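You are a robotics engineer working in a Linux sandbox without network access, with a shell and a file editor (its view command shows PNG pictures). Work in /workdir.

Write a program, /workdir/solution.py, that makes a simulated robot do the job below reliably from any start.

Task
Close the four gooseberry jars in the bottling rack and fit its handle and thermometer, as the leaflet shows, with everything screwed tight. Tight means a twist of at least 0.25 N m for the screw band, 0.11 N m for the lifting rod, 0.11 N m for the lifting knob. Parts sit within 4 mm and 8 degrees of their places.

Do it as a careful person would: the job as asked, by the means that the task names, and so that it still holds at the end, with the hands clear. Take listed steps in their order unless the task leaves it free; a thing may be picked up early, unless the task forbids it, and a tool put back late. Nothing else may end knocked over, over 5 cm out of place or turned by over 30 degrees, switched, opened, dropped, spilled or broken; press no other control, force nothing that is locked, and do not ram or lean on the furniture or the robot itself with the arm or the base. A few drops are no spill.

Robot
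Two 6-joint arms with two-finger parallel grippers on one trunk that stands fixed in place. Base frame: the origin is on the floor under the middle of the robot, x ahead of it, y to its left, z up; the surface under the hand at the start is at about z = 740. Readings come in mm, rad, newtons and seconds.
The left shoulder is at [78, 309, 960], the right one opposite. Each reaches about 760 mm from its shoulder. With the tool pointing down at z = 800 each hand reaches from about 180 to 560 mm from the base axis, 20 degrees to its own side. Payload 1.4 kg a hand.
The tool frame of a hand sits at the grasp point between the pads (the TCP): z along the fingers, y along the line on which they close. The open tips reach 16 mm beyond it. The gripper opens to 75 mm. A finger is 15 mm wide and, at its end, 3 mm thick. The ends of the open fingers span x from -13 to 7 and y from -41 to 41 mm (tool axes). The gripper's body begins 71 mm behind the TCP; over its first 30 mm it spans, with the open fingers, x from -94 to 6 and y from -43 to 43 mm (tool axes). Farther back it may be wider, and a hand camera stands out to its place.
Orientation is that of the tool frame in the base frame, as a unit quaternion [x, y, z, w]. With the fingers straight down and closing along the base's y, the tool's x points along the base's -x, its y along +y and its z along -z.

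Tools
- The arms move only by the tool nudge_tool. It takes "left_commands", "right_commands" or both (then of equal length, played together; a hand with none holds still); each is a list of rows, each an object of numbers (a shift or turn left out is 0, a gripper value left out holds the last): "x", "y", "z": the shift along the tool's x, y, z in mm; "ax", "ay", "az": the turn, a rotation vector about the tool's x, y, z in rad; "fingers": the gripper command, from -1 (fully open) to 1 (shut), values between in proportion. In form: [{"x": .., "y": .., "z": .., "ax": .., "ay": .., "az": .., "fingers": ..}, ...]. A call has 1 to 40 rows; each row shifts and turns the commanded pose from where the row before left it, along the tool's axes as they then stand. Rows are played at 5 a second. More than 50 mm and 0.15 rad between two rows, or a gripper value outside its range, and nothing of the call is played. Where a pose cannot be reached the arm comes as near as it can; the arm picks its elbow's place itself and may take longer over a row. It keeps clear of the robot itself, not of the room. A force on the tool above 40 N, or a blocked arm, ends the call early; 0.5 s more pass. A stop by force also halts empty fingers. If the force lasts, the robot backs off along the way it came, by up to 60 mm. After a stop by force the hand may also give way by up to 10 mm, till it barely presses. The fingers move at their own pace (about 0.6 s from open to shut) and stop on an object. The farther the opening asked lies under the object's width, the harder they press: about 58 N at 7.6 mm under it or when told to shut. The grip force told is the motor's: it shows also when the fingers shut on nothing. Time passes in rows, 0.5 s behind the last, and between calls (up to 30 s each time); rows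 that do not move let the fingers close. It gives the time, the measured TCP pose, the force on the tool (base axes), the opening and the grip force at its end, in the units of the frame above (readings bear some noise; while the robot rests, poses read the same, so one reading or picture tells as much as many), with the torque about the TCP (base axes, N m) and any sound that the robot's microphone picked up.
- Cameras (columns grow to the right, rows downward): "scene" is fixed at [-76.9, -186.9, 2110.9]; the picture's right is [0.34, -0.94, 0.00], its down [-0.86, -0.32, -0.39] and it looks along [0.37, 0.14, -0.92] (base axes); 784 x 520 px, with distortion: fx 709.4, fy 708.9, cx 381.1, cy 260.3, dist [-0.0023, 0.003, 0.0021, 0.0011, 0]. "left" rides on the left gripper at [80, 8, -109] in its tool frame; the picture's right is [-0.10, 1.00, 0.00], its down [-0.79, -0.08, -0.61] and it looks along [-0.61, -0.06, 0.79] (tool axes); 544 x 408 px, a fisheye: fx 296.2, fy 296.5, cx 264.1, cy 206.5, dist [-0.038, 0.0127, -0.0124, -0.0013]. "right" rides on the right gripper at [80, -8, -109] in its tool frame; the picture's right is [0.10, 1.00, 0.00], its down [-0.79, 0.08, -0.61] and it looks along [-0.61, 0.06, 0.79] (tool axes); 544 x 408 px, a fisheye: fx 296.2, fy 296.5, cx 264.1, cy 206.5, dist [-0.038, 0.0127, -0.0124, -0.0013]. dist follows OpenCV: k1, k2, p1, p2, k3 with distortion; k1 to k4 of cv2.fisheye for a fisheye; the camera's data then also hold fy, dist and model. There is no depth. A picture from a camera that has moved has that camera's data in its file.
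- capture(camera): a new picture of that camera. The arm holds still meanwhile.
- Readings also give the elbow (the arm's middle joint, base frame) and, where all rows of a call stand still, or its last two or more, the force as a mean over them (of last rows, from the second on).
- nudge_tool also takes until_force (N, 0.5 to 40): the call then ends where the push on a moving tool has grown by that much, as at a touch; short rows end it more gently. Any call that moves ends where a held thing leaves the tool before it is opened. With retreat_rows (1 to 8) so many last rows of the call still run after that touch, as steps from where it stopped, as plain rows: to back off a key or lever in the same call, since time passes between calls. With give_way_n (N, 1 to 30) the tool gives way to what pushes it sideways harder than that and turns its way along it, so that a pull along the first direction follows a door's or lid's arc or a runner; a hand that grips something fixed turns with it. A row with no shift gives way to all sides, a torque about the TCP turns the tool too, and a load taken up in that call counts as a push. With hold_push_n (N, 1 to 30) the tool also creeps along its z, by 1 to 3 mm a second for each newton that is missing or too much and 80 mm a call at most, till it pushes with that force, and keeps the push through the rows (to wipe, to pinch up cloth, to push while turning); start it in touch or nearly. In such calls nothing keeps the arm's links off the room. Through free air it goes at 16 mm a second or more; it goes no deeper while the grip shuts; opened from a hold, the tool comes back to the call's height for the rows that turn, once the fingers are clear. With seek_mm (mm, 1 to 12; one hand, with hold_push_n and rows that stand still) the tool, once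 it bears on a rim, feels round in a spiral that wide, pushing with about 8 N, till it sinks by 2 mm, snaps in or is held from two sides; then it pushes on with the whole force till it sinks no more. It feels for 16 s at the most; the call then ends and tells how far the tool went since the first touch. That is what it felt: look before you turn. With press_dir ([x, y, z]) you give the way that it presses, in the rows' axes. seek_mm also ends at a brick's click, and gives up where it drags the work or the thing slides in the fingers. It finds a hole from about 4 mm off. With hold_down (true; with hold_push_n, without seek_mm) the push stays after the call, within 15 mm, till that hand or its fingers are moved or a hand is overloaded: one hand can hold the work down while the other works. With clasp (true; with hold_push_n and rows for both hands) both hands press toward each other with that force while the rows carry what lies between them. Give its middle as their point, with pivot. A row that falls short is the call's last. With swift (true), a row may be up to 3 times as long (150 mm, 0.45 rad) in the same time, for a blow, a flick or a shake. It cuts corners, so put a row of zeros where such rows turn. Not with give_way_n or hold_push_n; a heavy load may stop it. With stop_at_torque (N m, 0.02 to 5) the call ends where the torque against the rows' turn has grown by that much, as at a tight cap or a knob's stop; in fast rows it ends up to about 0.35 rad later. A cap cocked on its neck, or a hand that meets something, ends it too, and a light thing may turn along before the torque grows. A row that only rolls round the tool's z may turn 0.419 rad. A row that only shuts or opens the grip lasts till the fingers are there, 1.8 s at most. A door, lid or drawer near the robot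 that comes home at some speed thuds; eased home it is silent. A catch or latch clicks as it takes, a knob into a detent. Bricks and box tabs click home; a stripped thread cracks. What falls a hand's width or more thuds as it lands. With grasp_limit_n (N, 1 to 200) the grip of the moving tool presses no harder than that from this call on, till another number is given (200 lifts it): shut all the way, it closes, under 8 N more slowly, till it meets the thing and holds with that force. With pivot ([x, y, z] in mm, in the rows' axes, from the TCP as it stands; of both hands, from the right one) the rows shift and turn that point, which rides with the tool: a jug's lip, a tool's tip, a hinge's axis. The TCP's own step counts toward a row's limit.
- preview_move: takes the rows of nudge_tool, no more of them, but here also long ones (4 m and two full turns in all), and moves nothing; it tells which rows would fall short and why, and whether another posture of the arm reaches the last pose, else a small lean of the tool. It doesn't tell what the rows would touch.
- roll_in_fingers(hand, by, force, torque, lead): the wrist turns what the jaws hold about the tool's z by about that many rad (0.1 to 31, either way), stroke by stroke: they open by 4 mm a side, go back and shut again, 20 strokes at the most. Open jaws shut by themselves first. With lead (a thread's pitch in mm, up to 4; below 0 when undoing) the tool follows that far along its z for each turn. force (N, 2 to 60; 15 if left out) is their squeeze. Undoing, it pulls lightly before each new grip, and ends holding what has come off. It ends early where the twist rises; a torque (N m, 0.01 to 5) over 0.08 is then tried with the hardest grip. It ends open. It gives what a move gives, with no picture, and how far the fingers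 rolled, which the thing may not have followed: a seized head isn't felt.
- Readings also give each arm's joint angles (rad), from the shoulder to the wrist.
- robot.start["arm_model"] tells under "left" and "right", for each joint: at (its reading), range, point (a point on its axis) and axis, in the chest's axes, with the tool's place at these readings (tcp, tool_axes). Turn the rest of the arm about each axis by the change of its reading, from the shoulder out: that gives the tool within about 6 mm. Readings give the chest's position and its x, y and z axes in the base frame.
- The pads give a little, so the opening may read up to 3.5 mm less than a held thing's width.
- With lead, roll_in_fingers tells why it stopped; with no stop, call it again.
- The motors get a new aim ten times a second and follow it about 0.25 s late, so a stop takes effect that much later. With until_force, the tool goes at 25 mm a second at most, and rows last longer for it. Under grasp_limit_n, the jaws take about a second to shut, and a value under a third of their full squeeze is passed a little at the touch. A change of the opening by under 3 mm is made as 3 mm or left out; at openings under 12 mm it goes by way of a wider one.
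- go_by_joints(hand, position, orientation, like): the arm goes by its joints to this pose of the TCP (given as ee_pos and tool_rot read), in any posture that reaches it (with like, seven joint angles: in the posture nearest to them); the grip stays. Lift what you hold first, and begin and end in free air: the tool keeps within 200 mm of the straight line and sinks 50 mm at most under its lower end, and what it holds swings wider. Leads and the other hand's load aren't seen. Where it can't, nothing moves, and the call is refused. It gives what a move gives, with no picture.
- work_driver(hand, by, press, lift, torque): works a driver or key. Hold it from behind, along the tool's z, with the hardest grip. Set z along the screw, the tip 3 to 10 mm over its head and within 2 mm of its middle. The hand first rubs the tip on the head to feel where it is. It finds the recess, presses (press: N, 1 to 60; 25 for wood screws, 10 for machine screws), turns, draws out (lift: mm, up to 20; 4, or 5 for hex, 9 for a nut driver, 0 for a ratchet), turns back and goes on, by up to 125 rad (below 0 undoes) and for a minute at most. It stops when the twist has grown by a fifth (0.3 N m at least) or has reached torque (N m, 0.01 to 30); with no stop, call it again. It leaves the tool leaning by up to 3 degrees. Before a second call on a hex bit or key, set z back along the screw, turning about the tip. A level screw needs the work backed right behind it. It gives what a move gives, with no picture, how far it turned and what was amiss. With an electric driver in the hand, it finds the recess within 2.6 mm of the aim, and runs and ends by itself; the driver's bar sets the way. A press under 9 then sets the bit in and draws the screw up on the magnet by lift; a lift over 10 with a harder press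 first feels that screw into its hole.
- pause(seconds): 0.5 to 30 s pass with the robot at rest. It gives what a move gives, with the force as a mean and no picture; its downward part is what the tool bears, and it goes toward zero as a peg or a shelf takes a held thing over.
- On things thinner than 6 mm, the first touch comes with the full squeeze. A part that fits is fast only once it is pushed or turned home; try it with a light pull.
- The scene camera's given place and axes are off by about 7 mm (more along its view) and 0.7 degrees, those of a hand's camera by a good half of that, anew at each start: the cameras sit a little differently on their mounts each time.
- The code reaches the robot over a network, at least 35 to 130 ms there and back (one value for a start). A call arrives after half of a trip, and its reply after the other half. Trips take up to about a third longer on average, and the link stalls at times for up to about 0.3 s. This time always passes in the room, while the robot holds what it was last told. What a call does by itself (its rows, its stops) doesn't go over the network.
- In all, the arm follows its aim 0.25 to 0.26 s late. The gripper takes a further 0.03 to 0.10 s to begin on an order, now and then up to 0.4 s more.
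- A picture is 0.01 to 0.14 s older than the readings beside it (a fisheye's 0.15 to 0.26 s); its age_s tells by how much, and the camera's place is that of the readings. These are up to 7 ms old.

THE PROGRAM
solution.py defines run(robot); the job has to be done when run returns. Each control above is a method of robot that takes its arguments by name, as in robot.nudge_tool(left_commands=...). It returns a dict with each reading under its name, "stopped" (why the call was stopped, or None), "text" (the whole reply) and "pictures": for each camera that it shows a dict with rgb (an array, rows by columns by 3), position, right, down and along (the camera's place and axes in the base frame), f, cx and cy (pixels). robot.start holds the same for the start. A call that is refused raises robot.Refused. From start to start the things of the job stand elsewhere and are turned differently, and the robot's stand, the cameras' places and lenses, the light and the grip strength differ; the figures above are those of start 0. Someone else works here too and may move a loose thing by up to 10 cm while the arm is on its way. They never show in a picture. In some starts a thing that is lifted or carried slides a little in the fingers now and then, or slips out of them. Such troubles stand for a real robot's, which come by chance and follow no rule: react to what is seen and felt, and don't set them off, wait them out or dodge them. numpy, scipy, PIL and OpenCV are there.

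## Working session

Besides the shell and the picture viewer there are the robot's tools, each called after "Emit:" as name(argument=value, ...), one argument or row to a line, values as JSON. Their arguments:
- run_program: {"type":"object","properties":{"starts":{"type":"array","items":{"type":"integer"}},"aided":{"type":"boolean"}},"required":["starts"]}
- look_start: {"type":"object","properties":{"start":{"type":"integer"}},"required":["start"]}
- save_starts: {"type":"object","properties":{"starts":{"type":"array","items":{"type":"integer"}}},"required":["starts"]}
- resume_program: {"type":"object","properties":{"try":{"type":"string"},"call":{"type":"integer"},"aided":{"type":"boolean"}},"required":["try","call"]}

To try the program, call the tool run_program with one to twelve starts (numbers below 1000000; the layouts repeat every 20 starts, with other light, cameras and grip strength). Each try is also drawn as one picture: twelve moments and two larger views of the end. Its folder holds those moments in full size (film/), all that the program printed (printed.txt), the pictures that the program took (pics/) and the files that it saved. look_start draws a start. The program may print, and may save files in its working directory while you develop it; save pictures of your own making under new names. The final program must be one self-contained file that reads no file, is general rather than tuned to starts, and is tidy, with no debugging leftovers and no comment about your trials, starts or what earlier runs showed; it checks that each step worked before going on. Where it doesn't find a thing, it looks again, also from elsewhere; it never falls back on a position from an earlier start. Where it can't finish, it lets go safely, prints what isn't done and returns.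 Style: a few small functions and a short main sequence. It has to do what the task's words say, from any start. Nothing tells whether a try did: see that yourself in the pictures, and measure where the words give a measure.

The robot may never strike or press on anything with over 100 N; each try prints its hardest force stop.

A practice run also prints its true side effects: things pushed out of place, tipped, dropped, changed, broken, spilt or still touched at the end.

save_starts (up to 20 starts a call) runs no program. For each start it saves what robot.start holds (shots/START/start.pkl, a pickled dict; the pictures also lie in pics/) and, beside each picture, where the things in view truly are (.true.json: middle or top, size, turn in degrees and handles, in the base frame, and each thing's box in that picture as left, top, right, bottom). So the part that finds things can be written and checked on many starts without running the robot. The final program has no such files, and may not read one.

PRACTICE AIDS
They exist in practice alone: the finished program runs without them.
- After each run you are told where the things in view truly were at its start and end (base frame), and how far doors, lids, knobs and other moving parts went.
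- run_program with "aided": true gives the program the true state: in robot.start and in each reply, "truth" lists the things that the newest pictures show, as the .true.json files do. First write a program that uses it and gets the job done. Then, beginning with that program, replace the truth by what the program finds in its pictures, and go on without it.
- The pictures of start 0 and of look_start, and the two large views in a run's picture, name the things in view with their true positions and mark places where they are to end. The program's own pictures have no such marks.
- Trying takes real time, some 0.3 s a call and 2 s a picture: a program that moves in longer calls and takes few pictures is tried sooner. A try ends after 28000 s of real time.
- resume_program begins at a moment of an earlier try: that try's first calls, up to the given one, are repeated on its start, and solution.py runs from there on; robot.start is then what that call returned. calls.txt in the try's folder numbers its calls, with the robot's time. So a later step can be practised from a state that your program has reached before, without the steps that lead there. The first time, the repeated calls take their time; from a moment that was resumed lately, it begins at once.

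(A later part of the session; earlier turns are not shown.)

```bash
cd /workdir; ls; wc -l src/*.py dev/*.py
```

```text
build.py
dev
pics
runs
shots
solution.py
src
start0
    95 src/a_geo.py
   257 src/b_arm.py
    69 src/c_hand.py
   164 src/c_view.py
   193 src/d_rack.py
    92 src/e_parts.py
   220 src/f_find.py
   154 src/g_plan.py
   189 src/h_look.py
   266 src/i_work.py
    80 src/j_job.py
    17 dev/caldata.py
    37 dev/cam.py
    41 dev/data.py
    18 dev/datascript.py
    18 dev/det.py
    45 dev/errfit.py
   115 dev/exp.py
    24 dev/fric.py
     4 dev/hand.py
   134 dev/hooks.py
    17 dev/hops.py
    16 dev/insp.py
    49 dev/kin.py
    84 dev/lib.py
    20 dev/mont.py
    33 dev/plan.py
    29 dev/plan0.py
    82 dev/rackfit.py
     8 dev/rep.py
    25 dev/rig.py
    72 dev/sfm.py
    42 dev/shapefit.py
     9 dev/sub.py
    23 dev/tap.py
  2741 total
```

```bash
cd /workdir; cat src/a_geo.py src/b_arm.py
```

```text
import copy
import functools
import itertools

import cv2
import numpy as np
from scipy.ndimage import maximum_filter
from scipy.optimize import least_squares
from scipy.spatial.transform import Rotation

TABLE = 740.0
BOARD = TABLE + 10
PUCK_TOP = BOARD + 12
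UP = np.array([0.0, 0.0, 1.0])


class Trouble(Exception):
    """A step did not work."""


# ---------------------------------------------------------------- geometry

def unit(v):
    return v / (np.linalg.norm(v, axis=-1, keepdims=True) + 1e-12)


def turn(vector):
    """Rotation matrix of a rotation vector."""
    return cv2.Rodrigues(np.asarray(vector, float))[0]


def turn_of(matrix):
    """Rotation vector of a rotation matrix."""
    return Rotation.from_matrix(matrix[:3, :3]).as_rotvec()


def frame(place=(0, 0, 0), axes=np.eye(3)):
    """One pose or many, from places and axes."""
    pose = np.zeros(np.broadcast_shapes(np.shape(place)[:-1], np.shape(axes)[:-2]) + (4, 4))
    pose[..., :3, :3], pose[..., :3, 3], pose[..., 3, 3] = axes, place, 1
    return pose


def spin(degrees):
    return turn([0, 0, np.radians(degrees)])


def carry(pose, points):
    return np.asarray(points, float) @ pose[:3, :3].T + pose[:3, 3]


def inverse(pose):
    return frame(-pose[:3, :3].T @ pose[:3, 3], pose[:3, :3].T)


def shifted(pose, by):
    return frame(pose[..., :3, 3] + by, pose[..., :3, :3])


def nudged(pose, step):
    """The pose shifted by step[:3] and turned about itself by step[3:], in base axes."""
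    return frame(pose[:3, 3] + step[:3], turn(step[3:]) @ pose[:3, :3])


def gap(a, b):
    """The step that takes pose a to pose b."""
    return np.r_[b[:3, 3] - a[:3, 3], turn_of(b[:3, :3] @ a[:3, :3].T)]


def squared(axes):
    u, _, vt = np.linalg.svd(np.asarray(axes, float))
    return u @ vt


def heading(pose):
    return np.degrees(np.arctan2(pose[1, 0], pose[0, 0]))


def lean(pose):
    return np.degrees(np.arccos(np.clip(pose[2, 2], -1, 1)))


def wrapped(degrees, period=360):
    return (degrees + period / 2) % period - period / 2


def pointing(yaw, pitch=0.0):
    """Tool axes: fingers down, tipped forward by pitch, the whole turned by yaw (degrees)."""
    return spin(yaw) @ turn([0, -np.radians(pitch), 0]) @ np.diag([-1.0, 1.0, -1.0])


def compass(count, offset=0.0):
    """Level unit vectors all round."""
    angles = np.radians(offset) + np.arange(count) * 2 * np.pi / count
    return np.c_[np.cos(angles), np.sin(angles), np.zeros(count)]


# ---------------------------------------------------------------- arms

JOINTS = [0, 1, 3, 4, 5, 6]
PLAY = np.radians([0.14, 0.02, 0.02, 0.02, 0.05, 0.02])
DRAG = np.array([1.5, 4, 2, 1.5, 1.5, 1.5]) * 1e-3
STILL = np.array([1.2, 1.5, 2.5, 4, 4, 4]) * 1e-3
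ROW_KEYS = ("x", "y", "z", "ax", "ay", "az")
OPEN = 75.0

# A chain's errors: joint offsets, the camera's seat, the joints' give under weight, a shift of the whole.
ERROR_MEAN = np.r_[np.radians([0, -1.35, 0, 0, 0, 0]), np.zeros(6), np.radians([0.08, 0.09, 0.52, 0.62]), np.zeros(3)]
ERROR_SPREAD = np.r_[np.radians([0.6, 0.6, 0.6, 3, 2, 2.7]), [0.3] * 3, np.radians([0.22] * 3),
                     np.radians([0.02, 0.03, 0.06, 0.08]), [6.0] * 3]
TIPS = np.array([3.0, 0, 10])


def turns(axis, angles):
    """Rotation matrices about one axis."""
    cross = np.cross(np.eye(3), axis)
    angles = np.asarray(angles)[..., None, None]
    return np.eye(3) + np.sin(angles) * cross + (1 - np.cos(angles)) * (cross @ cross)


def angle_about(axis, a, b):
    return np.arctan2(np.cross(a, b) @ axis, (a * b).sum(-1) - (a @ axis) * (b @ axis))


def apply(matrices, vectors):
    return (matrices @ vectors[..., None])[..., 0]


class Chain:
    """An arm's kinematics, as read and as they truly are."""

    def __init__(self, start, side):
        model, chest = start["arm_model"][side], np.array(start["chest position"])
        self.rest = np.array(model["at"])[JOINTS]
        self.low, self.high = np.array(model["range"])[JOINTS].T
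        self.points = np.array(model["point"])[JOINTS] + chest
        self.axes = unit(np.array(model["axis"])[JOINTS])
        self.tool = frame(model["tcp"] + chest, squared(np.transpose(model["tool_axes"])))
        self.seat = self.mount = inverse(self.tool) @ camera_pose(start["pictures"][side])
        self.wrist = self.points[4] + self.axes[4] * ((self.points[5] - self.points[4]) @ self.axes[4])
        self.errors = ERROR_MEAN.copy()

    def links(self, angles):
        """Tool poses, and each joint's place and axis, for one or many postures."""
        axes, origin = np.eye(3), np.zeros(3)
        places, lines = [], []
        for j, (point, axis) in enumerate(zip(self.points, self.axes)):
            place = origin + axes @ point
            axes = axes @ turns(axis, angles[..., j] - self.rest[j])
            origin = place - axes @ point
            places.append(origin + axes @ point)
            lines.append(axes @ axis)
        return frame(origin, axes) @ self.tool, np.stack(places, -2), np.stack(lines, -2)

    def solve(self, poses):
        """Joint angles for one or many tool poses, and how far they keep from their ends (below 0: out of reach)."""
        moved = poses @ inverse(self.tool)
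        base, shoulder, elbow, hinge = self.points[:4]
        first, side, fifth, sixth = self.axes[[0, 1, 4, 5]]
        wrist = apply(moved[..., :3, :3], self.wrist) + moved[..., :3, 3]
        swing = angle_about(first, self.wrist - base, wrist - base)
        back = turns(first, -swing)
        wrist, axes = apply(back, wrist - base) + base, back @ moved[..., :3, :3]
        sway = np.arcsin(np.clip((axes @ sixth) @ side, -1, 1)) - np.arcsin(sixth @ side)
        sway = sway * np.sign(np.cross(fifth, sixth) @ side)
        pitch = angle_about(side, turns(fifth, sway) @ sixth, axes @ sixth)
        roll = angle_about(sixth, fifth, (turns(fifth, -sway) @ turns(side, -pitch) @ axes) @ fifth)
        span = wrist - turns(side, pitch) @ (self.wrist - hinge) - shoulder
        upper, fore = elbow - shoulder, hinge - elbow
        cosine = ((span * span).sum(-1) - upper @ upper - fore @ fore) / (2 * np.sqrt((upper @ upper) * (fore @ fore)))
        bend = np.arccos(np.clip(cosine, -1, 1)) - angle_about(side, upper, fore)
        lift = angle_about(side, upper + turns(side, bend) @ fore, span)
        angles = self.rest + np.stack([swing, lift, bend, pitch - lift - bend, sway, roll], -1)
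        angles = wrapped(angles - (self.low + self.high) / 2, 2 * np.pi) + (self.low + self.high) / 2
        room = np.minimum(angles - self.low, self.high - angles).min(-1)
        return angles, np.minimum(room, 5 * (0.985 - cosine))

    def twist(self, angles, errors):
        """How far the joints truly stand from their readings."""
        tool, places, lines = self.links(angles)
        centres = np.concatenate([(places[..., 1:3, :] + places[..., 2:4, :]) / 2, places[..., 4:, :],
                                  (tool @ [-40, 0, -110, 1])[..., None, :3]], -2)
        weights = np.array([15, 14, 4.5, 4, 8]) * 1e-3
        twist = np.zeros(angles.shape) + errors[:6]
        for j in range(1, 5):
            lever = weights[j - 1:] @ (centres[..., j - 1:, :] - places[..., j:j + 1, :])
            twist[..., j] += errors[11 + j] * (np.cross(UP, lever) * lines[..., j, :]).sum(-1)
        return twist

    def shift(self, errors):
        """The readings are about right where the hand works, whatever the joints' offsets."""
        return errors[16:] + self.tool[:3, 3] - self.links(self.rest + self.twist(self.rest, errors))[0][:3, 3]

    def true_tool(self, angles, errors=None):
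        errors = self.errors if errors is None else errors
        return shifted(self.links(angles + self.twist(angles, errors))[0], self.shift(errors))

    def true_mount(self, errors=None):
        return nudged(frame(TIPS), (self.errors if errors is None else errors)[6:12]) @ shifted(self.seat, -TIPS)

    def readings_for(self, poses):
        """The joint readings at which the tool truly has these poses, and the room left to the joints' ends."""
        angles = self.solve(shifted(poses, -self.shift(self.errors)))[0]
        angles = angles - self.twist(angles, self.errors)
        reached = np.abs(self.true_tool(angles) - poses)[..., :3, 3].max(-1) < 1
        return angles, np.where(reached, self.solve(self.links(angles)[0])[1], -1)


def line(start, end, step=30.0, swing=6.0):
    """Poses along a straight move, at most step mm and swing degrees apart."""
    whole = gap(start, end)
    count = int(max(np.linalg.norm(whole[:3]) / step, np.degrees(np.linalg.norm(whole[3:])) / swing)) + 1
    return np.array([nudged(start, whole * (i + 1) / count) for i in range(count)])


def grip_command(width):
    return float(np.clip(1 - 2 * width / OPEN, -1, 1))


class Arm:
    """One arm, moved and read in true poses. Its aim leads the joints by their sag and their drag."""

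    def __init__(self, robot, side):
        self.robot, self.side, self.chain = robot, side, Chain(robot.start, side)
        self.angles, self.slack, self.sag, self.way = self.chain.rest, np.zeros(6), np.zeros(6), np.zeros(6)
        self.outward, self.failed = np.sign(self.chain.points[0, 1]), []
        self.load = self.hold = self.held = None
        self.note(robot.start)
        self.aim = self.read

    def note(self, reply):
        self.reply = reply
        self.width, self.force, self.torque, self.squeeze = (
            np.array(reply[f"{self.side}_{k}"]) for k in ("gripper_width", "contact_force", "ft_torque", "grasp_force"))
        self.note_pose(frame(reply[self.side + "_ee_pos"], Rotation.from_quat(reply[self.side + "_tool_rot"]).as_matrix()))

    def note_pose(self, read):
        self.read = read
        self.pass_by(self.chain.solve(read)[0])

    def pass_by(self, angles):
        """Follow the play in the gears as the motors go to new angles."""
        self.slack = np.clip(self.slack - (angles - self.angles), -PLAY, PLAY)
        self.angles = angles

    @property
    def pose(self):
        return self.chain.true_tool(self.angles + self.slack)

    @property
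    def holding(self):
        return bool(self.load) and self.width > 2.5

    def check_grip(self):
        if abs(self.width - self.hold.width) > 3:
            raise Trouble(f"the {self.load.kind.name} has slipped")

    def send(self, rows, **options):
        """Play rows; where the robot has moved the aim itself, take the aim anew from the readings."""
        self.note(self.robot.nudge_tool(**{self.side + "_commands": rows}, **options))
        halted = bool(self.reply["stopped"]) or "out of reach" in self.reply["text"]
        if halted or {"hold_push_n", "give_way_n"} & set(options):
            self.aim = self.read
        return not halted

    def rows_to(self, goals):
        rows = []
        for goal in goals:
            for pose in line(self.aim, goal, 49, 8.4):
                step = inverse(self.aim) @ pose
                rows.append(dict(zip(ROW_KEYS, np.r_[step[:3, 3], turn_of(step)].tolist())))
                self.aim = pose
        return rows

    def follow_angles(self, postures, width=None, rest=0, **options):
        """Go through postures, a row each; False if the robot stopped short."""
        aims = []
        for last, posture in zip([self.angles + self.slack, *postures], postures):
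            self.way = np.where(np.abs(posture - last) > STILL, np.sign(posture - last), self.way)
            aims.append(posture + self.sag + self.way * (DRAG + PLAY))
        rows = self.rows_to(self.chain.links(np.array(aims))[0]) + [{"x": 0.0} for _ in range(rest)]
        if width is not None:
            rows[0]["fingers"] = grip_command(width)
        for angles in postures[:-1] if np.abs(postures[-1] - self.angles).max() > 0.1 else ():
            self.pass_by(angles)
        return all(self.send(rows[i:i + 40], **options) for i in range(0, len(rows), 40))

    def postures(self, poses):
        angles, room = self.chain.readings_for(np.asarray(poses))
        if room.min() < -0.02:
            raise Trouble(f"the {self.side} hand cannot reach {np.round(poses[-1][:3, 3])}")
        return angles

    def follow(self, poses, **options):
        return self.follow_angles(self.postures(poses), **options)

    def glide(self, pose, step=30.0, **options):
        """Move in a straight line."""
        return self.follow(line(self.pose, pose, step), **options)

    def swing_path(self, start, end):
        """Postures from one to another, easing in and out."""
        poses = self.chain.links(np.linspace(start, end, 5))[0]
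        steps = np.array([gap(a, b) for a, b in zip(poses, poses[1:])])
        count = int(max(np.linalg.norm(steps[:, :3], axis=1).sum() / 36, np.linalg.norm(steps[:, 3:], axis=1).sum() / 0.115)) + 2
        pace = np.minimum(np.minimum(np.arange(count) + 0.6, count - 0.4 - np.arange(count)), 1.5)
        return start + np.cumsum(pace)[:, None] / pace.sum() * (end - start)

    def swing(self, pose, **options):
        """Move by the joints."""
        return self.follow_angles(self.swing_path(self.angles, self.postures([pose])[0]), **options)

    def trim(self):
        """In free air: learn the sag from how far the joints trail their aim."""
        trail = self.chain.solve(self.aim)[0] - self.angles - self.slack - self.way * (DRAG + PLAY)
        self.sag = np.clip((self.sag + trail) / 2, -0.03, 0.03)

    def settle(self, pose, within=0.7, tries=5):
        """Correct the aim till the hand rests at a pose in free air; small errors of the wrist are left to the big joints."""
        for _ in range(tries):
            miss = gap(self.pose, pose)
            if np.linalg.norm(miss[:3]) < within and np.linalg.norm(miss[3:]) < 0.015:
                break
            self.trim()
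            now = self.angles + self.slack
            tool, places, lines = self.chain.links(now)
            sweep = np.cross(lines, tool[:3, 3] - places).T
            move = self.postures([pose])[0] - now
            spared = np.where(np.abs(move[3:]) < 0.006, move[3:], 0)
            self.follow_angles([now + move + np.r_[np.linalg.solve(sweep[:, :3], sweep[:, 3:] @ spared), -spared]], rest=1)

    def lower(self, poses):
        """Go through poses in free air and correct the aim at each: joints that are on the move follow best."""
        for pose in poses:
            self.trim()
            self.glide(pose, step=7, rest=1)
        self.trim()

    def shape(self, width=OPEN):
        """Points over the hand and what it holds."""
        return np.vstack([hand_shape(self.width), carry(self.held, self.load.kind.hull)]) if self.load else hand_shape(width)

    def grip(self, width, **options):
        """Set the fingers and wait for them."""
        self.send([{"fingers": grip_command(width)}, {"x": 0.0}], **options)

    def look(self):
        picture = self.robot.capture(camera=self.side)["pictures"][self.side]
        self.note_pose(camera_pose(picture) @ inverse(self.chain.mount))
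        view = View(picture, self.chain, self.angles + self.slack)
        hide_hand(view, self.width)
        return view
```

```bash
cd /workdir; cat src/c_view.py src/c_hand.py src/d_rack.py
```

```text
# ---------------------------------------------------------------- pictures

BRIGHT = np.array([1, 1, 1.0]) / 3
WARM = np.array([1, 0, -1.0]) / 2


def camera_pose(picture):
    return frame(picture["position"], squared(np.transpose([picture[k] for k in ("right", "down", "along")])))


class View:
    """A hand camera's picture with its lens, its pose and the pixels that the hand leaves free."""

    def __init__(self, picture, chain, angles):
        self.chain, self.angles, self.dist = chain, angles, picture["dist"]
        self.focal = np.array([picture["f"], picture["fy"]])
        self.centre = np.array([picture["cx"], picture["cy"]])
        self.rgb = cv2.GaussianBlur(np.float32(picture["rgb"]), (0, 0), 0.6)
        rows, columns = np.indices(self.rgb.shape[:2])
        self.free = np.uint8(np.hypot(columns - self.centre[0], rows - self.centre[1]) < 0.98 * self.focal[0])
        self.place()

    def place(self):
        """Take the pose from the arm's errors as they are known now."""
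        self.tool = self.chain.true_tool(self.angles)
        self.pose = self.tool @ self.chain.true_mount()

    @property
    def eye(self):
        return self.pose[:3, 3]

    def grain(self):
        return grain(self.rgb, 1) * self.free[..., None]

    def bend(self, angle):
        """The fisheye's factor on an angle."""
        return np.polyval([*self.dist[::-1], 1], angle * angle)

    def pixels(self, points):
        local = (np.asarray(points, float) - self.eye) @ self.pose[:3, :3]
        off = np.hypot(local[..., 0], local[..., 1]) + 1e-9
        angle = np.minimum(np.arctan2(off, local[..., 2]), 1.3)
        return local[..., :2] * (angle * self.bend(angle) / off)[..., None] * self.focal + self.centre

    def rays(self, pixels):
        flat = (np.asarray(pixels, float) - self.centre) / self.focal
        angle = seen = np.linalg.norm(flat, axis=-1, keepdims=True)
        for _ in range(8):
            angle = np.minimum(seen / self.bend(angle), 1.3)
        return np.concatenate([unit(flat) * np.sin(angle), np.cos(angle)], -1) @ self.pose[:3, :3].T

    def ground(self, pixels, height):
        rays = self.rays(pixels)
        return self.eye + rays * (height - self.eye[2]) / rays[..., 2:]

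    def shows(self, pixels):
        return sample(self.free, pixels, cv2.INTER_NEAREST) > 0

    def colours(self, pixels):
        return sample(self.rgb, pixels)


def sample(image, pixels, method=cv2.INTER_LINEAR):
    pixels = np.float32(pixels)
    flat = pixels.reshape(-1, 2)
    grid = np.resize(flat, (len(flat) // 1024 + 1, 1024, 2))
    values = cv2.remap(image, grid, None, method).reshape(-1, *image.shape[2:])
    return values[:len(flat)].reshape(pixels.shape[:-1] + image.shape[2:])


class Edges:
    """Points on a thing's visible edges, in its own frame.

    Each has the edge's direction, a direction that leads across it, and the change of colour that way
    (zeros where any change will do)."""

    def __init__(self, points, along, across, change):
        self.points = np.reshape(points, (-1, 3)).astype(float)
        self.along, self.across, self.change = (np.broadcast_to(a, self.points.shape) for a in (along, across, change))

    def fields(self):
        return self.points, self.along, self.across, self.change

    def __getitem__(self, chosen):
        return Edges(*(a[chosen] for a in self.fields()))

    def __add__(self, other):
        return Edges(*(np.vstack(pair) for pair in zip(self.fields(), other.fields())))

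    def drawn(self, view, pose):
        """Pixels and unit normals in a view."""
        pixels, along, across = view.pixels(carry(pose, [self.points, self.points + 0.3 * self.along,
                                                         self.points + 0.3 * self.across]))
        normals = unit((along - pixels)[:, ::-1] * [1, -1])
        return pixels, normals * np.where(((across - pixels) * normals).sum(1) < 0, -1, 1)[:, None]


def segment(start, end, across, change, count):
    shares = (np.arange(count)[:, None] + 0.5) / count
    return Edges(start + shares * (end - start), unit(end - start), across, change)


def step_sizes(steps, change):
    """How much of the expected change there is in some steps of colour."""
    return np.where(change.any(-1), np.einsum("...i,...i", steps, change), np.sqrt(np.einsum("...i,...i", steps, steps) / 3))


def steps_across(view, pixels, normals, change, reach):
    """For each edge point, the size of the colour step at half-pixel offsets along its normal."""
    offsets = np.arange(-reach - 1, reach + 1.01, 0.5)
    line = pixels[:, None] + offsets[:, None] * normals[:, None]
    sideways = (normals[:, ::-1] * [1, -1])[:, None]
    profile = sum(view.colours(line + k * sideways) for k in (-1, 0, 1)) / 3
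    sizes = step_sizes(profile[:, 2:] - profile[:, :-2], change[:, None])
    return offsets[1:-1], sizes * view.shows(line[:, 1:-1])


def find_edges(view, pose, edges, reach):
    """The edges that the view can show, where it has them, their normals and their strength."""
    pixels, normals = edges.drawn(view, pose)
    shown = view.shows(pixels)
    edges, pixels, normals = edges[shown], pixels[shown], normals[shown]
    offsets, sizes = steps_across(view, pixels, normals, edges.change, reach)
    left, middle, right = sizes[:, :-2], sizes[:, 1:-1], sizes[:, 2:]
    peaks = middle * ((middle >= left) & (middle >= right))
    best = np.argmax(np.sqrt(np.maximum(peaks, 0)) * np.exp(-0.5 * (offsets[1:-1] / reach) ** 2), 1)
    a, b, c, strength = (v[np.arange(len(best)), best] for v in (left, middle, right, peaks))
    offset = offsets[best + 1] + 0.5 * np.clip(0.5 * (a - c) / np.minimum(a - 2 * b + c, -1e-6), -1, 1)
    return edges, pixels + offset[:, None] * normals, normals, np.clip((strength - 1.5) / 4, 0, 1)


class Fit:
    """A pose fitted to edges, with the share of them that it meets and its information matrix."""

    def __init__(self, pose, share, count, information):
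        self.pose, self.share, self.count, self.information = pose, share, count, information


def fit_pose(views, pose, outline, spread, reaches=(6, 4, 3, 2, 2), pivot=(0, 0, 0)):
    """Move a pose till the outline lies on the views' edges; spread is its prior about the pivot (mm and degrees, base axes)."""
    prior = pose = pose @ frame(pivot)
    stiffness = 1 / (np.r_[spread[:3], np.radians(spread[3:])] + 1e-6) ** 2
    probes = np.diag([0.1, 0.1, 0.1, 0.002, 0.002, 0.002])
    back = inverse(frame(pivot))
    for reach in reaches:
        found = [(v, *find_edges(v, pose @ back, outline(carry(inverse(pose @ back), v.eye)), reach)) for v in views]
        trust = np.concatenate([f[4] for f in found])

        def misses(at):
            return np.concatenate([((v.pixels(carry(at @ back, e.points)) - px) * n).sum(1) for v, e, px, n, _ in found])

        miss = misses(pose)
        slope = np.array([(misses(nudged(pose, p)) - miss) / p.sum() for p in probes])
        for _ in range(3):
            weights = trust / (1 + (miss / (0.25 * reach + 0.1)) ** 2) ** 2
            information = (slope * weights) @ slope.T
            step = np.linalg.solve(information + np.diag(stiffness), stiffness * gap(pose, prior) - slope @ (weights * miss))
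            pose = nudged(pose, step)
            miss = misses(pose)
    met = trust * (np.abs(miss) < 0.8)
    return Fit(pose @ back, met.sum() / max(len(met), 1), met.sum(), information)


# ---------------------------------------------------------------- the hand's shape

# Slices of a finger: z, the x of its slanted edge, its thickness. Its straight edge is at x = 6.
FINGER = np.array([[15.5, -4.2, 2.6], [8, -11.5, 4], [0, -19, 5.4], [-11, -29, 7.4], [-20, -37.5, 11.3], [-30, -47, 15.5],
                   [-40, -60, 19.7], [-52, -92, 23], [-66, -94, 24]])


def finger_slices(width, side):
    """Corners of each slice of one finger, in the tool's frame."""
    return np.array([[[x, side * (width / 2 + y), z] for x in (6, back) for y in (0, thick)] for z, back, thick in FINGER])


def block(xs, ys, zs):
    return np.array(list(itertools.product(xs, ys, zs)), float)


def hand_shape(width):
    """Points over the fingers, the gripper's body, the camera and the wrist, in the tool's frame."""
    fingers = np.concatenate([finger_slices(width, side) for side in (-1, 1)]).reshape(-1, 2, 2, 3)
    between = [fingers[:, 0] + share * (fingers[:, 1] - fingers[:, 0]) for share in np.linspace(0, 1, 5)]
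    camera = block(*[(-15, 0, 15)] * 3) @ turn([0, -0.66, 0]).T + [80, 0, -109]
    return np.vstack([np.reshape(between, (-1, 3)), block(range(-94, 7, 20), range(-50, 51, 20), [-64]),
                      camera + [0, 8, 0], camera - [0, 8, 0], block([25, 45], [-10, 10], [-112]),
                      block([-90, -44, 0], [-42, 0, 42], [-90, -120, -160, -200, -240])])


def hand_points(poses, shape):
    return shape @ np.swapaxes(poses[..., :3, :3], -1, -2) + poses[..., None, :3, 3]


def hide(view, points, margin):
    """Take the hull of some points out of the view's free pixels."""
    hull = cv2.convexHull(np.int32(np.round(view.pixels(points))))
    cv2.fillConvexPoly(view.free, hull, 0)
    cv2.polylines(view.free, [hull], True, 0, 2 * margin)


def hide_hand(view, width):
    for side in (-1, 1):
        slices = carry(view.tool, finger_slices(width, side))
        for index in range(len(slices) - 1):
            hide(view, slices[index:index + 2].reshape(-1, 3), 3 + index // 2)
    for y in range(-50, 50, 20):
        hide(view, carry(view.tool, block([-94, 6], [y, y + 20], [-63, -80, -100, -130])), 6)


def finger_outline(eye):
    """The open fingers' silhouette."""
    corners = np.array([[6, 16, -31.6], [6, 7.4, -11], [6, 2.6, 15.5], [6, 0, 15.5], [-4.2, 0, 15.6], [-46, 0, -30]])
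    sides = [(0, 1, 0, 10), (0, 1, 0, 14), (0, 0, 1, 3), (0, -1, 0, 4), (0, -1, 0, 24)]
    edges = [segment(*(corners[i:i + 2] + [0, OPEN / 2, 0]) * mirror, np.multiply(side[:3], mirror), BRIGHT, side[3])
             for mirror in ([1, 1, 1], [1, -1, 1]) for i, side in enumerate(sides)]
    return sum(edges[1:], edges[0])


def seat_camera(chain, views):
    """Work out how the camera sits on the hand from where the fingers show in all its views."""
    view = copy.copy(views[0])
    view.rgb, view.pose, view.free = np.median([v.rgb for v in views], 0), chain.mount, np.ones_like(view.free)
    edges, shifts = finger_outline(None), block(*[range(-16, 17, 2)] * 3)
    moved, normals = view.pixels(edges.points + shifts[:, None]), edges.drawn(view, np.eye(4))[1]
    steps = step_sizes(view.colours(moved + 2 * normals) - view.colours(moved - 2 * normals), edges.change)
    start = frame(shifts[np.tanh(steps / 40).mean(1).argmax()])
    fit = fit_pose([view], start, finger_outline, [4, 4, 4, 0.3, 0.3, 0.3], (6, 4, 3, 2, 2), pivot=view.eye)
    if fit.share < 0.5:
        raise Trouble("a camera does not see its fingers")
    chain.seat = inverse(fit.pose) @ chain.mount


# ---------------------------------------------------------------- the rack

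POCKETS = 47.25 * np.array([[1, -1, 0], [1, 1, 0], [-1, -1, 0], [-1, 1, 0]])
SLEEVE = np.array([75.4, 0, 0])
RIM = 27.9


def circle(centre, radius, change, count=32):
    out = compass(count)
    return Edges(centre + radius * out, np.cross(UP, out), out, change)


def hexagon(centre, apothem, change, count=6):
    out = np.repeat(compass(6, 30), count, 0)
    along = np.cross(UP, out)
    spots = np.tile(np.linspace(-0.42, 0.42, count), 6)[:, None] * apothem
    return Edges(centre + apothem * out + spots * along, along, out, change)


def facing(edges, eye):
    return (unit(eye - edges.points) * edges.across).sum(1)


def rack_outline(eye, filled=()):
    """The pockets' rims and the plate's sides, less what the pockets, the sleeve and jars in them hide."""
    out = np.repeat(compass(4), 20, 0)
    along = np.cross(UP, out)
    plate = Edges(out * [89.75, 87.75, 0] + np.tile(np.linspace(-62, 62, 20), 4)[:, None] * along + 6.3 * UP, along, out, WARM)
    edges = plate[facing(plate, eye) < 0]
    for index, pocket in enumerate(POCKETS):
        outer, inner = hexagon(pocket + RIM * UP, 30.15, -BRIGHT), hexagon(pocket + RIM * UP, 26.95, BRIGHT)
        edges += outer[facing(outer, eye) > 0.15]
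        if index not in filled:
            edges += inner[facing(inner, eye) < -0.15]
    sight = unit(eye - edges.points)
    heights = np.arange(9, 100, 3.0)
    passing = edges.points[:, None] + sight[:, None] * ((heights - edges.points[:, 2:]) / sight[:, 2:])[..., None]
    blocked = (np.linalg.norm((passing - SLEEVE)[..., :2], axis=2) < 12) & (heights < 52)
    for index, pocket in enumerate(POCKETS):
        inside = ((passing - pocket) @ compass(6, 30).T).max(2)
        blocked |= (inside < 32) & (heights < RIM) | (inside < 28) & (index in filled)
    return edges[~(blocked & (heights > edges.points[:, 2:] + 1.5)).any(1)]


def blueness(rgb):
    return (rgb[..., 2] - rgb[..., 0]) / (rgb[..., 2] + rgb[..., 0] + 20)


def table_grid(step, height, near=(450, 0), half=(300, 650)):
    x, y = np.meshgrid(*(np.arange(c - h, c + h + 1e-6, step) for c, h in zip(near[:2], half)), indexing="ij")
    return np.stack([x, y, np.full(x.shape, float(height))], -1)


def disc_mean(image, radius):
    kernel = np.float32(np.hypot(*np.ogrid[-int(radius):int(radius) + 1, -int(radius):int(radius) + 1]) <= radius)
    return cv2.filter2D(np.float32(image), -1, kernel / kernel.sum())


def rack_guess(view):
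    """The place on the table that is bluest against its surroundings, and how plainly."""
    grid = table_grid(4, TABLE + 14, (460, 0), (220, 400))
    pixels = view.pixels(grid)
    blue = blueness(view.colours(pixels))
    blue = np.minimum(np.where(view.shows(pixels), blue, np.median(blue[view.shows(pixels)])), 0.2)
    inner = disc_mean(blue, 22)
    score = inner - (disc_mean(blue, 34) * 34 ** 2 - disc_mean(blue, 27) * 27 ** 2) / (34 ** 2 - 27 ** 2)
    score += disc_mean(blue > 0.1, 22) / 4
    return score.max(), frame([*grid.reshape(-1, 3)[score.argmax(), :2], TABLE])


def edge_score(view, pose, edges, shifts, reach):
    """How well the edges are met when their picture is shifted by each of some pixel offsets."""
    pixels, normals = edges.drawn(view, pose)
    moved = pixels + shifts[:, None]
    steps = step_sizes(view.colours(moved + reach * normals) - view.colours(moved - reach * normals), edges.change)
    return (np.tanh(steps / 15) * view.shows(moved)).mean(1)


def spot_rack(view, guess, doubt, yaws=(0,), scales=(1,), outline=rack_outline):
    """The rack's pose as one view has it; the guess may be off by doubt pixels."""
    loose = [30, 30, 30, 6, 6, 6]
    shifts = table_grid(2, 0, (0, 0), (doubt, doubt))[..., :2].reshape(-1, 2)
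    trials = []
    for yaw in yaws:
        for scale in scales:
            pose = frame(view.eye + scale * (guess[:3, 3] - view.eye), spin(yaw) @ guess[:3, :3])
            scores = edge_score(view, pose, outline(carry(inverse(pose), view.eye)), shifts, 1.5)
            ray = view.rays(view.pixels(pose[:3, 3]) + shifts[scores.argmax()])
            swing = turn(np.cross(unit(pose[:3, 3] - view.eye), ray))
            trials.append((scores.max(), frame(view.eye + swing @ (pose[:3, 3] - view.eye), swing @ pose[:3, :3])))
    trials.sort(key=lambda trial: -trial[0])
    fits = [fit_pose([view], pose, outline, loose, (6, 5, 4, 3, 2, 2)) for _, pose in trials[:3]]
    return max(fits, key=lambda fit: fit.count)


# ---------------------------------------------------------------- calibration

class Sighting:
    """The rack's pose in a hand camera's frame, with the joint angles at the time."""

    def __init__(self, view, fit):
        self.angles, self.local = view.angles, inverse(view.pose) @ fit.pose
        noise = np.linalg.inv(fit.information * 4 + 1e-6 * np.eye(6)) + np.diag(np.r_[[0.3] * 3, np.radians([0.07] * 3)] ** 2)
        self.whiten = np.linalg.cholesky(np.linalg.inv(noise)).T


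def calibrate(sightings, rack):
    """Set the chains' errors so that all sightings (a list for each chain) show one level rack; returns its pose."""
    def unpack(x):
        return frame([x[0], x[1], TABLE], spin(x[2])), ERROR_MEAN + ERROR_SPREAD * x[3:].reshape(len(sightings), -1)

    def misses(x):
        rack, errors = unpack(x)
        result = [x[3:]]
        for (chain, seen), error in zip(sightings.items(), errors):
            racks = chain.true_tool(np.array([s.angles for s in seen]), error) @ chain.true_mount(error) @ [s.local for s in seen]
            steps = np.c_[racks[:, :3, 3] - rack[:3, 3], Rotation.from_matrix(racks[:, :3, :3] @ rack[:3, :3].T).as_rotvec()]
            steps = apply(np.array([s.whiten for s in seen]), steps)
            result.append((steps / (1 + (steps ** 2).sum(1, keepdims=True) / 15) ** 0.3).ravel())
        return np.concatenate(result)

    guess = np.r_[rack[:2, 3], heading(rack), np.ravel([(chain.errors - ERROR_MEAN) / ERROR_SPREAD for chain in sightings])]
    rack, errors = unpack(least_squares(misses, guess, ftol=1e-4, max_nfev=20).x)
    for chain, error in zip(sightings, errors):
        chain.errors = error
    return rack


def aimed(arm, target, axes, distance, above=-16.0):
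    """The tool pose with these axes whose camera sees a point at that distance, so many degrees off its middle."""
    mount = arm.chain.true_mount()
    sight = mount[:3, :3] @ [0, np.sin(np.radians(above)), np.cos(np.radians(above))]
    return frame(target - apply(axes, mount[:3, 3] + distance * sight), axes)


def bearing(arm, place):
    return np.degrees(np.arctan2(*(place[:2] - arm.chain.points[0, :2])[::-1]))


def rack_stations(arm, rack, floor):
    """Reachable poses over the floor height that see the rack from many sides, the most unlike ones first."""
    poses = []
    for tip, roll, sway, distance in itertools.product(range(-30, 41, 10), range(-100, 101, 20), (-20, 0, 20), range(220, 421, 40)):
        axes = spin(bearing(arm, rack[:3, 3])) @ turn(np.radians([sway, -tip, 0])) @ pointing(roll)
        poses.append(aimed(arm, rack[:3, 3] + 15 * UP, axes, distance, -20))
    poses = np.array(poses)
    angles, room = arm.chain.readings_for(poses)
    sight = rack[:3, 3] - (poses @ arm.chain.mount)[:, :3, 3]
    good = (room > 0.15) & (hand_points(poses, hand_shape(OPEN))[..., 2].min(1) > floor) & (unit(sight)[:, 2] < -0.7) & (poses[:, 0, 3] < 560)
    poses, angles, cost = poses[good], angles[good], np.linalg.norm(sight[good], axis=1) / 150
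    chosen = [np.argmin(cost + np.abs(angles[:, 5]) + np.abs(angles[:, 4] - np.pi / 2))]
    while len(chosen) < min(12, len(poses)):
        apart = np.linalg.norm((angles[:, None] - angles[chosen]) * [2, 1.5, 1.5, 1.5, 1.5, 0.7], axis=2).min(1)
        chosen.append(np.argmax(apart - 0.5 * cost))
    return poses[chosen]


def sight_rack(view, guess, *search):
    """A list with the view's sighting of the rack, if it has a good one."""
    fit = spot_rack(view, guess, *search)
    return [Sighting(view, fit)] if fit.share > 0.6 and fit.count > 60 else []


def first_sighting(views):
    """Find the rack in the views that show most of it."""
    for (_, guess), view in sorted(((rack_guess(view), view) for view in views), key=lambda pair: -pair[0][0]):
        for seen in sight_rack(view, guess, 30, range(-40, 41, 5), (0.96, 1.04)):
            return seen, view.pose @ seen.local
    raise Trouble("the rack is not to be seen")


def learn_arm(arm, views, sightings):
    """Work out the arm's errors from its views and from looks at the rack in many postures; returns the rack's pose."""
    seat_camera(arm.chain, views)
    for view in views:
        view.place()
    first, rack = first_sighting(views)
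    seen = sightings[arm.chain] = [first]
    rack = calibrate(sightings, rack)
    for pose in rack_stations(arm, rack, TABLE + 185):
        if len(seen) < 9 and arm.chain.readings_for(pose)[1] > 0.03 and arm.swing(pose, rest=2):
            views.append(arm.look())
            seen += sight_rack(views[-1], rack, 16 if len(seen) > 2 else 36, (0,) if len(seen) > 2 else (-4, 0, 4))
            rack = calibrate(sightings, rack)
    if len(seen) < 5:
        raise Trouble(f"the {arm.side} camera does not find the rack")
    for view in views:
        view.place()
        if not any(view.angles is s.angles for s in seen) and view.shows(view.pixels(carry(rack, POCKETS))).all():
            seen += sight_rack(view, rack, 8)
    return calibrate(sightings, rack)
```

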